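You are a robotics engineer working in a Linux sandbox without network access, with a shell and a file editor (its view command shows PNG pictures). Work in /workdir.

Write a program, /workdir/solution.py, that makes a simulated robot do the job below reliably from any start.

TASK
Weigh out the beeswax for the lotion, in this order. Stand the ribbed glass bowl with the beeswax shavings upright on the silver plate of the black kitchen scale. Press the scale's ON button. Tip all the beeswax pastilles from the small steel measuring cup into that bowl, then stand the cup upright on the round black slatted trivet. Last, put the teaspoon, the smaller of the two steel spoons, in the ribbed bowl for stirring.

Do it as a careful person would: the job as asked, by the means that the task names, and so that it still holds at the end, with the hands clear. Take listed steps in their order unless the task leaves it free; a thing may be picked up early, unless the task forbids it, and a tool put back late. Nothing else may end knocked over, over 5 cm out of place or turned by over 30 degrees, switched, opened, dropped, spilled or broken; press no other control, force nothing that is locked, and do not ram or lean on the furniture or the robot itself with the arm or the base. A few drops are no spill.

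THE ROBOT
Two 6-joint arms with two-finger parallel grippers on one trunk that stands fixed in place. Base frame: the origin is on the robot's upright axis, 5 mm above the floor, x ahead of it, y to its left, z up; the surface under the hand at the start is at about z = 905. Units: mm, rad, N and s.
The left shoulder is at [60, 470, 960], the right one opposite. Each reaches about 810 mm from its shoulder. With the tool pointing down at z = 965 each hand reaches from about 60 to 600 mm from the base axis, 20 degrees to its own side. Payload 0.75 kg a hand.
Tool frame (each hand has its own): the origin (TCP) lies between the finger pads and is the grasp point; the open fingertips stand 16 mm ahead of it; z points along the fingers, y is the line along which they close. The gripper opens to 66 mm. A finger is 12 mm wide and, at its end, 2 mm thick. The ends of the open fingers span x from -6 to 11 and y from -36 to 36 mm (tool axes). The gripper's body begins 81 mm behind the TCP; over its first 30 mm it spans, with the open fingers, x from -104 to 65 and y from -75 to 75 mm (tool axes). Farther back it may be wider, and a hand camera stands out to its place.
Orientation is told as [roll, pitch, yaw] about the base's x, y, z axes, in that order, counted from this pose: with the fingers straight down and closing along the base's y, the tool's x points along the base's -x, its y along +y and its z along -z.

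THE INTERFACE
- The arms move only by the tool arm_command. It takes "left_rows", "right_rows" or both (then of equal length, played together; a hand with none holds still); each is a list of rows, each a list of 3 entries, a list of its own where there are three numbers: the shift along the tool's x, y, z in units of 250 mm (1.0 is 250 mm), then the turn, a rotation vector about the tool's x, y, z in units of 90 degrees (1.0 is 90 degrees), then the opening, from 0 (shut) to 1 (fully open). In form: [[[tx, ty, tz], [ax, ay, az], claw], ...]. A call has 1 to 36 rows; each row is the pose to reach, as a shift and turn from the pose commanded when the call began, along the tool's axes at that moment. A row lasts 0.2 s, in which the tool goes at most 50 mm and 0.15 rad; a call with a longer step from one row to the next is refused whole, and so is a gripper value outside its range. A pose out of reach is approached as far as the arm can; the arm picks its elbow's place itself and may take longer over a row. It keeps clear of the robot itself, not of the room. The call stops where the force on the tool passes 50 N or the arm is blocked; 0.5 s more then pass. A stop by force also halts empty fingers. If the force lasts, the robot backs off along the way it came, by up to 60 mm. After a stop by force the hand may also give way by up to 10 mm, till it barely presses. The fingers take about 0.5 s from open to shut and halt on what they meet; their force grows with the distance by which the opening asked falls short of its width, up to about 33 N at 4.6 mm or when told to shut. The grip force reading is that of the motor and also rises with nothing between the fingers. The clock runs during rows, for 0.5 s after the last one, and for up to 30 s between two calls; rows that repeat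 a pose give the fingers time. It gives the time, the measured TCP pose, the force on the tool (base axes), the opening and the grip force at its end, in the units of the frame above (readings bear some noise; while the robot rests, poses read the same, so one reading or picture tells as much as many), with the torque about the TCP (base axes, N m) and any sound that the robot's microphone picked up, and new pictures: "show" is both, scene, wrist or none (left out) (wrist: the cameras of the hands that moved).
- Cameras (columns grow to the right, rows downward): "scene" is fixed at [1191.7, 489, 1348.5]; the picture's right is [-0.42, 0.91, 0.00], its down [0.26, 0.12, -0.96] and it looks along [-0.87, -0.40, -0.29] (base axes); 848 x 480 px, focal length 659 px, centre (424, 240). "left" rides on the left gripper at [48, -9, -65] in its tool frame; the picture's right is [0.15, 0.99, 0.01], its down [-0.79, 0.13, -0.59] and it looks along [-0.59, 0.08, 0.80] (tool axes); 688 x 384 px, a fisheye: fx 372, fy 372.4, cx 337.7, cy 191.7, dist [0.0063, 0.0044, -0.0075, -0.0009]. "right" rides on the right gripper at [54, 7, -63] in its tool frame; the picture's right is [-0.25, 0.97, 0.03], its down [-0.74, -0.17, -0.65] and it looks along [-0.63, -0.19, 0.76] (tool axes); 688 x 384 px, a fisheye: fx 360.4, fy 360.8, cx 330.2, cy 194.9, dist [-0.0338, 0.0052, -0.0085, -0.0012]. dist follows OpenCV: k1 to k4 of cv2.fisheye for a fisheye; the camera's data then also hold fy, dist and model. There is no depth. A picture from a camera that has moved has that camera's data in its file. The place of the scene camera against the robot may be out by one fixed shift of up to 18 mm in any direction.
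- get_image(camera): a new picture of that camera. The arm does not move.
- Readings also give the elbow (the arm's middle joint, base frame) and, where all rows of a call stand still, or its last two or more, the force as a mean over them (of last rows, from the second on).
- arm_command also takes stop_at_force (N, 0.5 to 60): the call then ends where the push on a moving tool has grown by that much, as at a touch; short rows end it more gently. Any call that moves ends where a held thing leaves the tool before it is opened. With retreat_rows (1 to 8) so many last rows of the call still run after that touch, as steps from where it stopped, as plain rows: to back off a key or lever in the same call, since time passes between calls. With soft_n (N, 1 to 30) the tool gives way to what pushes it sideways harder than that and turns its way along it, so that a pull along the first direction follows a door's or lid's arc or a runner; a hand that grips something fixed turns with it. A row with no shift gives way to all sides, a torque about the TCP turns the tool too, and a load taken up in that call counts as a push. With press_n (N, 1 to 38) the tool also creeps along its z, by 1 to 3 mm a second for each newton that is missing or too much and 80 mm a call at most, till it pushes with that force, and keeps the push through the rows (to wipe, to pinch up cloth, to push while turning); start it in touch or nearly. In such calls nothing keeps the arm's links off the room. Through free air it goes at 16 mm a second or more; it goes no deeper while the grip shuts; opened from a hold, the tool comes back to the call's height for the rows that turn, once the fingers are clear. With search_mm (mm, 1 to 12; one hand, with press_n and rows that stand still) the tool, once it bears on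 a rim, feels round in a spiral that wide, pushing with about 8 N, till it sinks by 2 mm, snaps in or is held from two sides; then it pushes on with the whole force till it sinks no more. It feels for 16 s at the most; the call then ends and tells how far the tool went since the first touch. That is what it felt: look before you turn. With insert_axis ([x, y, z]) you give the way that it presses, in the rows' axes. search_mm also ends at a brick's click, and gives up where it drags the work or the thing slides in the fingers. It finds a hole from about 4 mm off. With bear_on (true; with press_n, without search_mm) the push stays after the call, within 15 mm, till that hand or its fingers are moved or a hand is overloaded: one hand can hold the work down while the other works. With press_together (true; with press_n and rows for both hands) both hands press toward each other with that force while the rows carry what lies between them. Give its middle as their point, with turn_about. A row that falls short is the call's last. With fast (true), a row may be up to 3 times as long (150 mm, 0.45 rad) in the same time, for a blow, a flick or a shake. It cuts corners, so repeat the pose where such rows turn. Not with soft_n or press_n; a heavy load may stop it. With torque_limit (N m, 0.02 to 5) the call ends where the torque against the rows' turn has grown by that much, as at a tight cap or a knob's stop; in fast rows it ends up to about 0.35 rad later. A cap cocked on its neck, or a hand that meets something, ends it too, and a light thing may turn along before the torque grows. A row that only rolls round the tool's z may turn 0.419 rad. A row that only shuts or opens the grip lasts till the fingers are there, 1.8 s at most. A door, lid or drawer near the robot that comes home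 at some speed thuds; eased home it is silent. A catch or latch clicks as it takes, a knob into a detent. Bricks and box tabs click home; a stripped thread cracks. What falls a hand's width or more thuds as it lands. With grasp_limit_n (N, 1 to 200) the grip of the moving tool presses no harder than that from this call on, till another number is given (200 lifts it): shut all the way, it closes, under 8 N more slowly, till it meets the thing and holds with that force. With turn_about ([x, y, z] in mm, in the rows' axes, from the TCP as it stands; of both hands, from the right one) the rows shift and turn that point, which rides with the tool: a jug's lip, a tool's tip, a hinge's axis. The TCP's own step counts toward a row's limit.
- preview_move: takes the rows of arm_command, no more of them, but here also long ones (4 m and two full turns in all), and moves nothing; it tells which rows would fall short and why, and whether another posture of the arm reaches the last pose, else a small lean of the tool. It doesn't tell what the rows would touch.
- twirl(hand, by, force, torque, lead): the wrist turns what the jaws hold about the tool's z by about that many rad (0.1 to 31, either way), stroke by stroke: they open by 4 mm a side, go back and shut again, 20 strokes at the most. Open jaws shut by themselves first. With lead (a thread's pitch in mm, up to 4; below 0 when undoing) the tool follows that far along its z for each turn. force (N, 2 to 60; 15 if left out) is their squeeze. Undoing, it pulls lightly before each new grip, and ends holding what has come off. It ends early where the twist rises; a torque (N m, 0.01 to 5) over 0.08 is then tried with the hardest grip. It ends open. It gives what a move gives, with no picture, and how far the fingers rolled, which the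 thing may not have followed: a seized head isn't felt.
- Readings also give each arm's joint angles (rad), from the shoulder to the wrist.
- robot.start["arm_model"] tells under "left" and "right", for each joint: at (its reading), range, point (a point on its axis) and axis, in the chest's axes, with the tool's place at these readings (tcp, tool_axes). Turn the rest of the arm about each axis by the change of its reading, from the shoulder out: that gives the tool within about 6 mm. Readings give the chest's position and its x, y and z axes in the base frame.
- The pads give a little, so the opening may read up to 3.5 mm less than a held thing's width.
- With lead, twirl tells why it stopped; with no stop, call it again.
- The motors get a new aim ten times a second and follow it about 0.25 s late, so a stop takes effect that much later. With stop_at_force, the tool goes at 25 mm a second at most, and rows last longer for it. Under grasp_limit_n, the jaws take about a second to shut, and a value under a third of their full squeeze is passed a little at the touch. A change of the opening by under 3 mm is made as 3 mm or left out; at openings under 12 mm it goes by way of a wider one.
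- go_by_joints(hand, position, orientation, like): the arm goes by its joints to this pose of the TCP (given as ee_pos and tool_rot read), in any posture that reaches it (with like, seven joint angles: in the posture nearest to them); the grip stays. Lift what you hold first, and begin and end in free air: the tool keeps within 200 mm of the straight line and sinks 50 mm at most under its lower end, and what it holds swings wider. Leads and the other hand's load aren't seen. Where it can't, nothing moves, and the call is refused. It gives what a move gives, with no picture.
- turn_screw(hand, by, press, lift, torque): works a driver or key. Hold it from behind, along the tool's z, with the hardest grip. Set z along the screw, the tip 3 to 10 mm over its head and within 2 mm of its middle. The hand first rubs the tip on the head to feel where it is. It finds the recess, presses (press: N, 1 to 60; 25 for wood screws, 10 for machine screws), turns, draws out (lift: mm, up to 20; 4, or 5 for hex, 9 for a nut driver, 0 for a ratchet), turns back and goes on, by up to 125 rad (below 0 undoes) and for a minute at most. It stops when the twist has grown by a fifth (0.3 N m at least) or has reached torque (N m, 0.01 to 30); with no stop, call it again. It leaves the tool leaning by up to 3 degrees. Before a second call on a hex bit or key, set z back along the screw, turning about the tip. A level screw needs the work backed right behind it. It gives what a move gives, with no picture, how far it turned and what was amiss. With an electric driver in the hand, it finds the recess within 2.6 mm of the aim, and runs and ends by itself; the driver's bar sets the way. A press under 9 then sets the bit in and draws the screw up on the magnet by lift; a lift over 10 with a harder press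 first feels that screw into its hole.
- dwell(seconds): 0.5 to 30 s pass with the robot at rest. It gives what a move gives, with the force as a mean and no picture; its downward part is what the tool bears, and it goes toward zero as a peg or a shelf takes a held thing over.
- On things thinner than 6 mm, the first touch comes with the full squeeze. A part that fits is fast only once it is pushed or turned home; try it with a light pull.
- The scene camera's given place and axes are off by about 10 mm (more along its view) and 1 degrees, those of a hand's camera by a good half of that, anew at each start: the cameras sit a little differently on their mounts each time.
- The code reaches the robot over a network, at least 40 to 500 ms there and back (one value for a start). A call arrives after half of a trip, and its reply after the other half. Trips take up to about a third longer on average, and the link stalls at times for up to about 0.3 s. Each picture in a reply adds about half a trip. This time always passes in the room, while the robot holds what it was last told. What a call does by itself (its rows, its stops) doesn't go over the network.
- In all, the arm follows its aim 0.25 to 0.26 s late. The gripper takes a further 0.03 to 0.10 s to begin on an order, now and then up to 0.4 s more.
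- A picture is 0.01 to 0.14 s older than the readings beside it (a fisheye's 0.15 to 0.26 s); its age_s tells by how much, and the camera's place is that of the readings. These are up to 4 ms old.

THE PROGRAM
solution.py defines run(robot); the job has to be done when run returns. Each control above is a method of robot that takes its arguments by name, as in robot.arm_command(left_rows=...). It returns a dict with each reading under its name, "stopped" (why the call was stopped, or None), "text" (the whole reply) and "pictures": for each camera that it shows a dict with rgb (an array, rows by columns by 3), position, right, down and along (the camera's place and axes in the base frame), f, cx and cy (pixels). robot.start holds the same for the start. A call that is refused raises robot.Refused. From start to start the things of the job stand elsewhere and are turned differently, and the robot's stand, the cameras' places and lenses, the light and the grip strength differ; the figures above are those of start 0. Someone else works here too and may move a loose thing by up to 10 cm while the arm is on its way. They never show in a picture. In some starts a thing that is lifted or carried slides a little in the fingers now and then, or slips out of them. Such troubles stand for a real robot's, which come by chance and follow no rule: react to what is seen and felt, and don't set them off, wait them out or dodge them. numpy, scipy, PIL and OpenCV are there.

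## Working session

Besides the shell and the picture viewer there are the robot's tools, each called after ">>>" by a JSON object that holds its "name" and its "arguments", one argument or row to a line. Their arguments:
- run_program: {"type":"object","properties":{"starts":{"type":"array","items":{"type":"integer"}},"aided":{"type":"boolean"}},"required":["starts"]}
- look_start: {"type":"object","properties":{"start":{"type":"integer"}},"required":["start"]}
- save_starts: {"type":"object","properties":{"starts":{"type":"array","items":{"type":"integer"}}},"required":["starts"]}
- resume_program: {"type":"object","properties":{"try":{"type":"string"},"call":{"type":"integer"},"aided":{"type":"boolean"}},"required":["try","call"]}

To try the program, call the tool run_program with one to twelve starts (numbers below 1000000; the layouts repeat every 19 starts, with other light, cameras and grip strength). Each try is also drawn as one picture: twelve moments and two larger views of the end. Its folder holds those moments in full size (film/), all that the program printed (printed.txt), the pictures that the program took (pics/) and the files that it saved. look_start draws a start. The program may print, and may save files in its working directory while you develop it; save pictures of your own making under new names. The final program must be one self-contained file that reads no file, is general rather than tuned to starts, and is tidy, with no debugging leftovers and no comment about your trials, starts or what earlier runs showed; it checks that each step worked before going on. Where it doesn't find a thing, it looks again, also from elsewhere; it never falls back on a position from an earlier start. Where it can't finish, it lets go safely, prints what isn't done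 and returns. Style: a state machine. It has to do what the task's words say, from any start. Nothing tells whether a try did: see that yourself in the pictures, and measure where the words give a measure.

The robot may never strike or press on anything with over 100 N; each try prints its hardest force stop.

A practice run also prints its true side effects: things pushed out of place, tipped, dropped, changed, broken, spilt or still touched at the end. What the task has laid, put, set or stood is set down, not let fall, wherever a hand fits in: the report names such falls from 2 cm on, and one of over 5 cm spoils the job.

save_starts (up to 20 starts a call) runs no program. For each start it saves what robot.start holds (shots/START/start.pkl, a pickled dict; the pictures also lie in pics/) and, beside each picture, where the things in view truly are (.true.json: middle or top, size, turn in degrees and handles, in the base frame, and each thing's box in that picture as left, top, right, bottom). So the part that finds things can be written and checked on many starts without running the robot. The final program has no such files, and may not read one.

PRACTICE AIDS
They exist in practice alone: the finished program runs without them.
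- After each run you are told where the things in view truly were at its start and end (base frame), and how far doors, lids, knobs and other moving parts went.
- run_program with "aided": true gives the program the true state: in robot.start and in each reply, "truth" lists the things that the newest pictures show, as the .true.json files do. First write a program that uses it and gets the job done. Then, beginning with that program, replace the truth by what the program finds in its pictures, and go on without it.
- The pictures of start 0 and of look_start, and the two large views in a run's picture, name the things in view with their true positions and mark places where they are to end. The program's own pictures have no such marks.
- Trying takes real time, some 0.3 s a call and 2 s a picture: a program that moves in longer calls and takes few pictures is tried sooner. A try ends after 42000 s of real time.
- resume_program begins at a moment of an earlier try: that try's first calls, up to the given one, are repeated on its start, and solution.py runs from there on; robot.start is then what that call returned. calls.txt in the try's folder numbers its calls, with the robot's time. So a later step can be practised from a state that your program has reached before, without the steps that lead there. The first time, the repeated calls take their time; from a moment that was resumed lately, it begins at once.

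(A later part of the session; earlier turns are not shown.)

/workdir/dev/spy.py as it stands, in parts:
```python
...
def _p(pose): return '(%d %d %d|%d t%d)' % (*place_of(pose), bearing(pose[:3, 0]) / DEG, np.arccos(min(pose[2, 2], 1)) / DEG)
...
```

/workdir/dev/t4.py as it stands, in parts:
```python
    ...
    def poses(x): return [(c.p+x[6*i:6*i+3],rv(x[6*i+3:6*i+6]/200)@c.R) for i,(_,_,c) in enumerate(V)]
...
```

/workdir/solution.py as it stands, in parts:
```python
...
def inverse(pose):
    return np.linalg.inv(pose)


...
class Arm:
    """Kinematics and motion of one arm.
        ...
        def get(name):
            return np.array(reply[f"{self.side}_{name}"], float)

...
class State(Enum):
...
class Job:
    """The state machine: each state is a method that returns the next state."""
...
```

```bash
cd /workdir && cat dev/src/b_arm.py; sed -n 1,32p solution.py
```

```text
# ---------------------------------------------------------------------- arms

MAX_GAP = 66.0
TIP = np.array([3.3, 0.0, 16.0])  # middle of the fingertips, in tool axes
# Corners of one finger in tool axes, y counted from its tip's inner face.
FINGER = np.array([[8.2, 0, 16], [8.2, 2, 16], [-1.6, 0, 16], [-1.6, 2, 16],
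                   [20.6, 5.9, -45], [20.6, 28.1, -45], [-23.2, 5.9, -45], [-23.2, 28.1, -45]])
# Points round the gripper's rail, its two cameras and the wrist.
GRIPPER = np.hstack([grid([-36, 0, 36], [-75, -38, 0, 38, 75], [-81, -111]),
                     grid([-104, -65], [-30, 30], [-81, -130]),
                     grid([45, 68], [-20, 20], [-60, -105]),
                     grid([-35, 35], [-35, 35], [-160, -220])]).T


def finger_corners(gap, sign):
    return (FINGER + gap / 2 * Y) * [1, sign, 1]


def hand_points(gap):
    """Points on the outside of the hand, in tool axes."""
    outer = np.array([finger_corners(gap, sign)[1::2] for sign in (-1, 1)])
    return np.vstack([np.linspace(outer[:, :2], outer[:, 2:], 8).reshape(-1, 3), GRIPPER])


class Arm:
    """Kinematics and motion of one arm.

    The motors' readings are off by a joint error that Calibration finds.
    "Motor" angles are as read; all other angles and poses are true ones.
    """

    SAG = np.array([0, 3.4, 0, 30, 10, 0]) * 1e-3  # rad per N m
    DRAG = np.array([1.5, 10, 7, 2, 3, 2]) * 1e-3  # rad lost to friction
    DRAG_BY_LOAD = np.array([0, 1.0, 0, 0, 0, 0]) * 1e-3

    def __init__(self, robot, side):
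        self.robot, self.side = robot, side
        model = robot.start["arm_model"][side]
        points, axes, at, limits = (np.delete(model[key], 2, 0)
                                    for key in ("point", "axis", "at", "range"))
        upper, fore = points[2] - points[1], points[4] - points[2]
        hand = np.array(model["tcp"]) - points[4]
        self.shoulder = points[1] + robot.start["chest position"]
        self.upper, self.fore, self.hand = norm(upper), norm(fore), norm(hand)
        self.crank = np.arctan2(upper @ np.cross(axes[1], Z), upper[2]) - at[1]
        self.signs = np.sign([axes[0] @ Z, 1, 1, axes[3] @ fore, 1, axes[5] @ hand])
        self.low, self.high = np.sort(limits * self.signs[:, None]).T
        self.low[2] = self.crank + 0.3  # the elbow stays bent
        self.low[4] = 0.15  # and so does the wrist
        self.offset, self.flex = np.zeros(6), np.zeros(6)
        self.mount = np.eye(4)  # correction of the camera's place on the hand
        self.load = 0.0  # kg
        self.opening = MAX_GAP
        self.read(robot.start)
        self.bracket = inverse(self.reading) @ camera_pose(robot.start["pictures"][side])
        self.start_afresh()

    def start_afresh(self):
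        """Take the pose as read for the commanded one."""
        self.lean, self.trim = np.zeros(6), np.zeros(6)
        self.goal, self.commanded = self.motors, self.reading
        self.anchored = False  # whether the commanded pose is known exactly

    def frames(self, q):
        """Frames after each joint; the last one is the tool's pose."""
        waist = shift(self.shoulder) @ turn("z", q[..., 0])
        upper = waist @ turn("y", q[..., 1] + self.crank)
        fore = upper @ shift(self.upper * Z) @ turn("y", q[..., 2] - self.crank)
        rolled = fore @ shift(self.fore * Z) @ turn("z", q[..., 3])
        wrist = rolled @ turn("y", q[..., 4])
        tool = wrist @ shift(self.hand * Z) @ turn("z", q[..., 5])
        return waist, upper, fore, rolled, wrist, tool

    def forward(self, q):
        return self.frames(q)[-1]

    def solve(self, poses):
        """Joint angles, elbow up; out of reach, the elbow comes out straight."""
        wrist = place_of(poses) - poses[..., :3, 2] * self.hand - self.shoulder
        cosine = (norm(wrist) ** 2 - self.upper ** 2 - self.fore ** 2) / (2 * self.upper * self.fore)
        bend = np.arccos(np.clip(cosine, -1, 1))
        rise = (np.arctan2(norm(wrist[..., :2]), wrist[..., 2])
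                - np.arctan2(self.fore * np.sin(bend), self.upper + self.fore * np.cos(bend)))
        rest = turn("y", -rise - bend) @ turn("z", -bearing(wrist)) @ poses
        return np.stack([bearing(wrist), rise - self.crank, bend + self.crank,
                         np.arctan2(rest[..., 1, 2], rest[..., 0, 2]),
                         np.arccos(np.clip(rest[..., 2, 2], -1, 1)),
                         np.arctan2(rest[..., 2, 1], -rest[..., 2, 0])], -1)

    def slack(self, poses):
        """How far the nearest joint is from its limit; below 0: out of reach."""
        q = self.solve(poses)
        return np.minimum(q - self.low, self.high - q).min(-1)

    def weight_torques(self, q):
        frames = self.frames(q)
        _, shoulder, elbow, wrist, _, tcp = map(place_of, frames)
        masses = ((1, (shoulder + elbow) / 2, 0.8), (2, (elbow + wrist) / 2, 0.75),
                  (5, 0.6 * wrist + 0.4 * tcp, 0.7), (5, tcp, self.load))
        torques = []
        for joint, (frame, column) in enumerate(zip(frames, (2, 1, 1, 2, 1, 2))):
            lever = sum((at - place_of(frame)) * kg for link, at, kg in masses if link >= joint)
            axis = frame[..., :3, column]
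            torques.append(9.8e-3 * (lever[..., 0] * axis[..., 1] - lever[..., 1] * axis[..., 0]))
        return np.stack(torques, -1)

    def joint_error(self, torques):
        return self.offset + self.flex * torques

    def read(self, reply):
        def get(name):
            return np.array(reply[f"{self.side}_{name}"], float)

        roll, pitch, yaw = get("tool_rot")
        self.reading = (shift(get("ee_pos")) @ turn("z", yaw) @ turn("y", pitch)
                        @ turn("x", roll) @ turn("y", np.pi))
        self.motors = np.delete(get("joint angles"), 2) * self.signs
        self.gap = float(get("finger_gap"))
        self.heard = str(reply.get("heard", ""))

    @property
    def joints(self):
        return self.motors + self.joint_error(self.weight_torques(self.motors))

    @property
    def pose(self):
        """Where the tool is."""
        return self.forward(self.joints)

    @property
    def target(self):
        """Where the tool was last sent."""
        return self.forward(self.goal + self.joint_error(self.weight_torques(self.goal)))

    @property
    def lag(self):
        """How far the tool has stayed above its target, as when it bears on something."""
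        return (self.pose - self.target)[2, 3]

    def aim_for(self, motors):
        """The command that brings the soft, dragging joints to these angles."""
        torques = self.weight_torques(motors)
        drag = self.DRAG + self.DRAG_BY_LOAD * np.abs(torques)
        return self.forward(motors + self.lean * drag - self.SAG * torques + self.trim)

    def anchor(self):
        """If the commanded pose is in doubt, rise a little by an absolute command."""
        if self.anchored:
            return
        q = self.solve(shift(5 * Z) @ self.target)
        motors = q - self.joint_error(self.weight_torques(q))
        self.lean, self.trim = np.sign(motors - self.motors), np.zeros(6)
        aim = self.aim_for(motors)
        angles = Rotation.from_matrix((aim @ turn("y", np.pi))[:3, :3]).as_euler("xyz")
        reply = self.robot.go_by_joints(hand=self.side, position=place_of(aim).tolist(),
                                        orientation=angles.tolist(),
                                        like=np.insert(motors * self.signs, 2, 0).tolist())
        self.goal, self.commanded, self.anchored = motors, aim, True
        self.take(reply)

    def take(self, reply):
        self.read(reply)
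        self.anchored &= "out of reach" not in reply["text"]
        if reply["stopped"]:
            self.start_afresh()
            raise Retry(f"the {self.side} arm was stopped: {reply['stopped']}")

    def play(self, path, opening=None, hold=0):
        """Run through joint angles, one row each, and rest for hold rows."""
        if opening is not None:
            self.opening = opening
        aims = [self.commanded]
        for q in path:
            motors = q - self.joint_error(self.weight_torques(q))
            step = motors - self.goal
            lean = np.clip(self.lean + np.where(np.abs(step) > 1e-4, step, 0) / 5e-4, -1, 1)
            self.trim *= (1 - np.abs(lean - self.lean) / 2) * np.exp(-np.abs(step).max())
            self.lean, self.goal = lean, motors
            aim = self.aim_for(motors)
            count = 1 + int(max(norm(place_of(aim - aims[-1])) / 48,
                                norm(rotvec_between(aims[-1], aim)) / 0.145))
            aims += list(between(aims[-1], aim, np.arange(1, count + 1) / count))
        aims = aims[1:] + aims[-1:] * hold
        for first in range(0, len(aims), 36):
            part, base = aims[first:first + 36], self.commanded
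            rows = [[(place_of(inverse(base) @ aim) / 250).tolist(),
                     (rotvec_between(base, aim) / (np.pi / 2)).tolist(),
                     self.opening / MAX_GAP] for aim in part]
            reply = self.robot.arm_command(**{f"{self.side}_rows": rows})
            self.commanded = part[-1]
            self.take(reply)

    def follow(self, poses, **options):
        """Run through tool poses, one row each."""
        path = self.solve(poses)
        jumps = np.abs(np.diff(np.vstack([self.goal, path]), axis=0))
        if self.slack(poses).min() < -0.03 or jumps.max() > 1.0:
            raise Retry(f"the way is out of the {self.side} arm's reach")
        self.play(path, **options)

    def line(self, pose, step=20.0, grip=np.eye(4), **options):
        """Bring the tool, or a thing that it has in this grip, straight to a pose."""
        start = self.target @ inverse(grip)
        steps = max(norm(place_of(pose - start)), 250 * norm(rotvec_between(start, pose))) / step
        self.follow(between(start, pose, eased(steps)) @ grip, **options)

    def raised(self, q, floor):
        """Joint angles with the shoulder, then the elbow, turned back until the hand is above a height."""
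        q = q.copy()
        for _ in range(100):
            low = carry(self.forward(q), hand_points(MAX_GAP))[..., 2].min(-1) < floor
            q[..., 2] -= 0.01 * (low & (q[..., 1] <= -0.9))
            q[..., 1] -= 0.01 * (low & (q[..., 1] > -0.9))
        return q

    def travel(self, pose, floor):
        """Go to a pose by even turns of the joints, crossing above a height."""
        def way(start, end):
            steps = np.abs((end - start) / [0.07, 0.06, 0.1, 0.12, 0.12, 0.13]).max()
            return start + eased(steps)[:, None] * (end - start) if steps > 0 else np.empty((0, 6))

        start, end = self.solve(self.target), self.solve(pose)
        first, last = self.raised(start, floor), self.raised(end, floor)
        if not self.anchored:
            self.play(way(start, first))
            self.anchor()
            start = first
        self.play(np.vstack([way(start, first), self.raised(way(first, last), floor), way(last, end)]))

    def settle(self, tolerance=1.5, rounds=4):
        """Take up what the joints still lack of the last target."""
        for _ in range(rounds):
            if norm(place_of(self.pose - self.target)) < tolerance:
                return
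            lack = self.goal - self.motors
            back = (lack * self.lean <= 0) & (np.abs(lack) > tolerance / 750)
            self.trim = np.where(back, 0, np.clip(self.trim + lack, -0.03, 0.03))
            self.lean = np.where(back, np.sign(lack), self.lean)
            self.play([self.solve(self.target)])

    def come_to_rest(self):
        """Settle in free air, and make sure that the tool has arrived."""
        self.settle(3)
        if norm(place_of(self.pose - self.target)) > 7 or norm(rotvec_between(self.pose, self.target)) > 0.06:
            self.goal, self.anchored = self.motors, False
            raise Retry(f"the {self.side} hand has not arrived where it was sent")

    def set_opening(self, opening):
        self.play([], opening=opening, hold=3)


"""Weigh out beeswax with a two-armed robot.

The ribbed bowl goes on the scale, the scale is switched on, the pastilles are
tipped from the cup into the bowl, the cup goes on the trivet and the teaspoon
into the bowl. Lengths are in mm, angles in rad, poses are 4x4 matrices in the
base frame. The state machine is the class Job at the end of this file.
"""
from collections import Counter
from contextlib import suppress
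from dataclasses import dataclass, field, replace
from enum import Enum, auto
from functools import cached_property
from itertools import combinations, product

import cv2
import numpy as np
from scipy.ndimage import distance_transform_edt, gaussian_filter1d, map_coordinates
from scipy.optimize import least_squares
from scipy.spatial import ConvexHull
from scipy.spatial.transform import Rotation

X, Y, Z = np.eye(3)
LEVEL = X + Y  # a factor that drops the height
DEG = np.pi / 180
SIDES = ("left", "right")


class Retry(Exception):
    """A step did not work; the state machine looks again and repeats it."""


# ------------------------------------------------------------------ geometry
```

```bash
cd /workdir && cat dev/wrap.py && cat > dev/spy2.py <<'EOF'

_follow = Arm.follow
def _fo(arm, poses, **k):
    stack = [f.name for f in _tb.extract_stack()]
    if stack[-2] == 'pour':
        n = len(poses) - 24
        for a, b in ((0, n - 9), (n - 9, n)):
            _follow(arm, poses[a:b], **k)
            arm.robot.get_image(camera=arm.side)
            r = arm.robot.get_image(camera='scene')
            h = JOB.hold
            print(len(REC.log) - 1, '  full tilt', _p(arm.pose @ inverse(h.grip)), 'first', _p(arm.pose @ inverse(h.first_grip)),
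                  [t for t in r.get('truth') or [] if 'cup' in t['name']])
        return _follow(arm, poses[n:], **k)
    return _follow(arm, poses, **k)
Arm.follow = _fo
Job.take_teaspoon = lambda s: State.DONE
EOF
cat dev/src/*.py dev/spy.py dev/spy2.py dev/wrap.py > solution.py; python -m py_compile solution.py
```

```text
# ---- development wrapper
import sys as _sys, pickle as _pickle, traceback as _tb, time as _time
np.set_printoptions(precision=2, suppress=True, linewidth=220)
TRUTH = {}
class _Rec:
    def __init__(s, robot):
        s._r = robot; s.start = robot.start; s.Refused = robot.Refused; s.log = [('start', {}, robot.start)]; s._t(robot.start)
        for c in ('scene', 'left', 'right'):
            if c not in s.start['pictures']:
                r = robot.get_image(camera=c); s.start['pictures'].update(r['pictures']); s._t(r)
    def _t(s, r):
        for t in r.get('truth') or []:
            n = t['name'] + ('_top' if 'top' in t else ''); o = TRUTH.get(n); TRUTH[n] = t
            if o and 'centre' in t and 'centre' in o and norm(np.subtract(o['centre'], t['centre'])) > 4 and not any(w in n for w in ('beeswax', 'pastille', 'shaving')): print('   MOVED', len(s.log) - 1, n, o['centre'], t['centre'])
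    def __getattr__(s, n):
        f = getattr(s._r, n)
        def g(**k):
            try: r = f(**k)
            except s.Refused as e:
                s.log.append((n, k, {'refused': str(e)})); print('   REFUSED', n, e); raise
            s.log.append((n, k, r)); s._t(r)
            if r.get('stopped'): print('   STOPPED call', len(s.log) - 1, r['stopped'])
            for l in r.get('text', '').splitlines():
                if 'sound' in l or 'heard' in l: print('   call', len(s.log) - 1, l)
            return r
        return g
_run = run
def run(robot):
    out = _sys.stdout; _sys.stdout = open('log.txt', 'w', buffering=1); rec = _Rec(robot); globals()['REC'] = rec
    try: _run(rec)
    except Exception: _tb.print_exc(file=_sys.stdout)
    finally:
        print('cpu', round(_time.process_time()))
        _pickle.dump(rec.log, open('log.pkl', 'wb')); _sys.stdout.close(); _sys.stdout = out
        print(''.join(l[:150] for l in open('log.txt').readlines()[-2:]))
```

>>> {"name": "run_program", "arguments": {
  "starts": [4013,2016],
  "aided": true
}}

```text
start 4013: the program ran to its end; ended at 608 s after 270 calls; force stops 0; side effects: none; picture: runs/033_start4013/film.png
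truly, at the start (base frame, mm): ribbed glass bowl middle [523.0, -1.0, 965.0], turned -86.0 degrees; scale plate top [401.0, 370.0, 939.0], turned -70.0 degrees; scale power button middle [315.0, 389.0, 939.0], slid to -0.0 (shut 0.0, open 2.0); measuring cup middle [670.0, 235.0, 946.0], turned -172.0 degrees; trivet top [433.0, 161.0, 938.0], turned 150.0 degrees; teaspoon middle [375.0, 21.0, 927.0], turned -159.0 degrees; kitchen scale middle [380.0, 363.0, 930.0], turned -70.0 degrees; spoon middle [435.0, -487.0, 929.0], turned 101.0 degrees; scale tare button middle [348.0, 301.0, 939.0], slid to -0.0 (shut 0.0, open 2.0); pot holder middle [401.0, 601.0, 926.0], turned -72.0 degrees; timer dial middle [550.0, -523.0, 968.0], turned to 0.0 degrees (shut 0.0, open 355.0); hot plate dial middle [587.0, 493.0, 987.0], turned to 0.0 degrees (shut 0.0, open 165.0); kitchen timer middle [550.0, -523.0, 937.0], turned -101.0 degrees; lavender bottle cap middle [444.0, -182.0, 981.0], turned -93.0 degrees; tea tree bottle cap middle [487.0, -203.0, 981.0], turned -83.0 degrees; lavender oil bottle middle [444.0, -182.0, 952.0], turned -93.0 degrees
truly, at the end (base frame, mm): ribbed glass bowl middle [403.0, 368.0, 984.0], turned -71.0 degrees; scale plate top [401.0, 370.0, 939.0], turned -70.0 degrees; scale power button middle [315.0, 389.0, 939.0], slid to -0.0 (shut 0.0, open 2.0); measuring cup middle [444.0, 202.0, 964.0], turned 74.0 degrees; trivet top [433.0, 161.0, 938.0], turned 150.0 degrees; teaspoon middle [375.0, 21.0, 927.0], turned -159.0 degrees; kitchen scale middle [380.0, 363.0, 930.0], turned -70.0 degrees; spoon middle [435.0, -487.0, 929.0], turned 101.0 degrees; scale tare button middle [348.0, 301.0, 939.0], slid to -0.0 (shut 0.0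, open 2.0); pot holder middle [401.0, 601.0, 926.0], turned -72.0 degrees; timer dial middle [550.0, -523.0, 968.0], turned to 0.0 degrees (shut 0.0, open 355.0); hot plate dial middle [587.0, 493.0, 987.0], turned to 0.0 degrees (shut 0.0, open 165.0); kitchen timer middle [550.0, -523.0, 937.0], turned -101.0 degrees; lavender bottle cap middle [444.0, -182.0, 981.0], turned -93.0 degrees; tea tree bottle cap middle [487.0, -203.0, 981.0], turned -83.0 degrees; lavender oil bottle middle [444.0, -182.0, 952.0], turned -93.0 degrees
truly, parts that move: scale power button slides from 0 (shut) to 2 (open) mm: -0 at the start, -0 to 1.5 on the way, -0 at the end; scale tare button slides from 0 (shut) to 2 (open) mm: -0 at the start, -0 to -0 on the way, -0 at the end; timer dial turns from 0 (shut) to 355 (open) degrees: 0 at the start, 0 to 0 on the way, 0 at the end; hot plate dial turns from 0 (shut) to 165 (open) degrees: 0 at the start, 0 to 0 on the way, 0 at the end
The job is done.
cpu 128

start 2016: the program ran to its end; ended at 664 s after 287 calls; force stops 0; side effects: none; picture: runs/033_start2016/film.png
truly, at the start (base frame, mm): ribbed glass bowl middle [491.0, -103.0, 965.0], turned -92.0 degrees; scale plate top [432.0, 312.0, 940.0], turned -104.0 degrees; scale power button middle [372.0, 376.0, 939.0], slid to -0.0 (shut 0.0, open 2.0); measuring cup middle [687.0, 162.0, 946.0], turned 86.0 degrees; trivet top [422.0, 71.0, 938.0], turned -178.0 degrees; teaspoon middle [352.0, -67.0, 927.0], turned 10.0 degrees; spoon middle [353.0, -577.0, 929.0], turned 61.0 degrees; tea tree bottle cap middle [417.0, -321.0, 981.0], turned -104.0 degrees; pot holder middle [434.0, 552.0, 926.0], turned -97.0 degrees; scale tare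 button middle [349.0, 285.0, 939.0], slid to -0.0 (shut 0.0, open 2.0); timer dial middle [463.0, -624.0, 968.0], turned to 0.0 degrees (shut 0.0, open 355.0); kitchen scale middle [411.0, 317.0, 930.0], turned -104.0 degrees; lavender bottle cap middle [423.0, -264.0, 981.0], turned -73.0 degrees; kitchen timer middle [463.0, -624.0, 937.0], turned -107.0 degrees; lavender oil bottle middle [423.0, -264.0, 952.0], turned -73.0 degrees; lotion jar lid middle [569.0, -528.0, 967.0], turned -86.0 degrees
truly, at the end (base frame, mm): ribbed glass bowl middle [430.0, 306.0, 984.0], turned -86.0 degrees; scale plate top [432.0, 312.0, 940.0], turned -104.0 degrees; scale power button middle [372.0, 376.0, 939.0], slid to -0.0 (shut 0.0, open 2.0); measuring cup middle [402.0, 106.0, 964.0], turned 122.0 degrees; trivet top [422.0, 71.0, 938.0], turned -178.0 degrees; teaspoon middle [352.0, -96.0, 927.0], turned 12.0 degrees; tea tree bottle cap middle [417.0, -321.0, 981.0], turned -104.0 degrees; spoon middle [353.0, -577.0, 929.0], turned 61.0 degrees; pot holder middle [434.0, 552.0, 926.0], turned -97.0 degrees; tea tree oil bottle middle [417.0, -321.0, 952.0], turned -104.0 degrees; scale tare button middle [349.0, 285.0, 939.0], slid to -0.0 (shut 0.0, open 2.0); lavender bottle cap middle [423.0, -264.0, 981.0], turned -73.0 degrees; timer dial middle [463.0, -624.0, 968.0], turned to 0.0 degrees (shut 0.0, open 355.0); kitchen scale middle [411.0, 317.0, 930.0], turned -104.0 degrees; lavender oil bottle middle [423.0, -264.0, 952.0], turned -73.0 degrees; kitchen timer middle [463.0, -624.0, 937.0], turned -107.0 degrees
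truly, parts that move: scale power button slides from 0 (shut) to 2 (open) mm: -0 at the start, -0 to 1.5 on the way, -0 at the end; scale tare button slides from 0 (shut) to 2 (open) mm: -0 at the start, -0 to -0 on the way, -0 at the end; timer dial turns from 0 (shut) to 355 (open) degrees: 0 at the start, 0 to 0 on the way, 0 at the end; hot plate dial turns from 0 (shut) to 165 (open) degrees: 0 at the start, 0 to 0 on the way, 0 at the end; top island chest drawer slides from 0 (shut) to 475 (open) mm: 0 at the start, 0 to 0 on the way, 0 at the end
The job is done.
cpu 149
```

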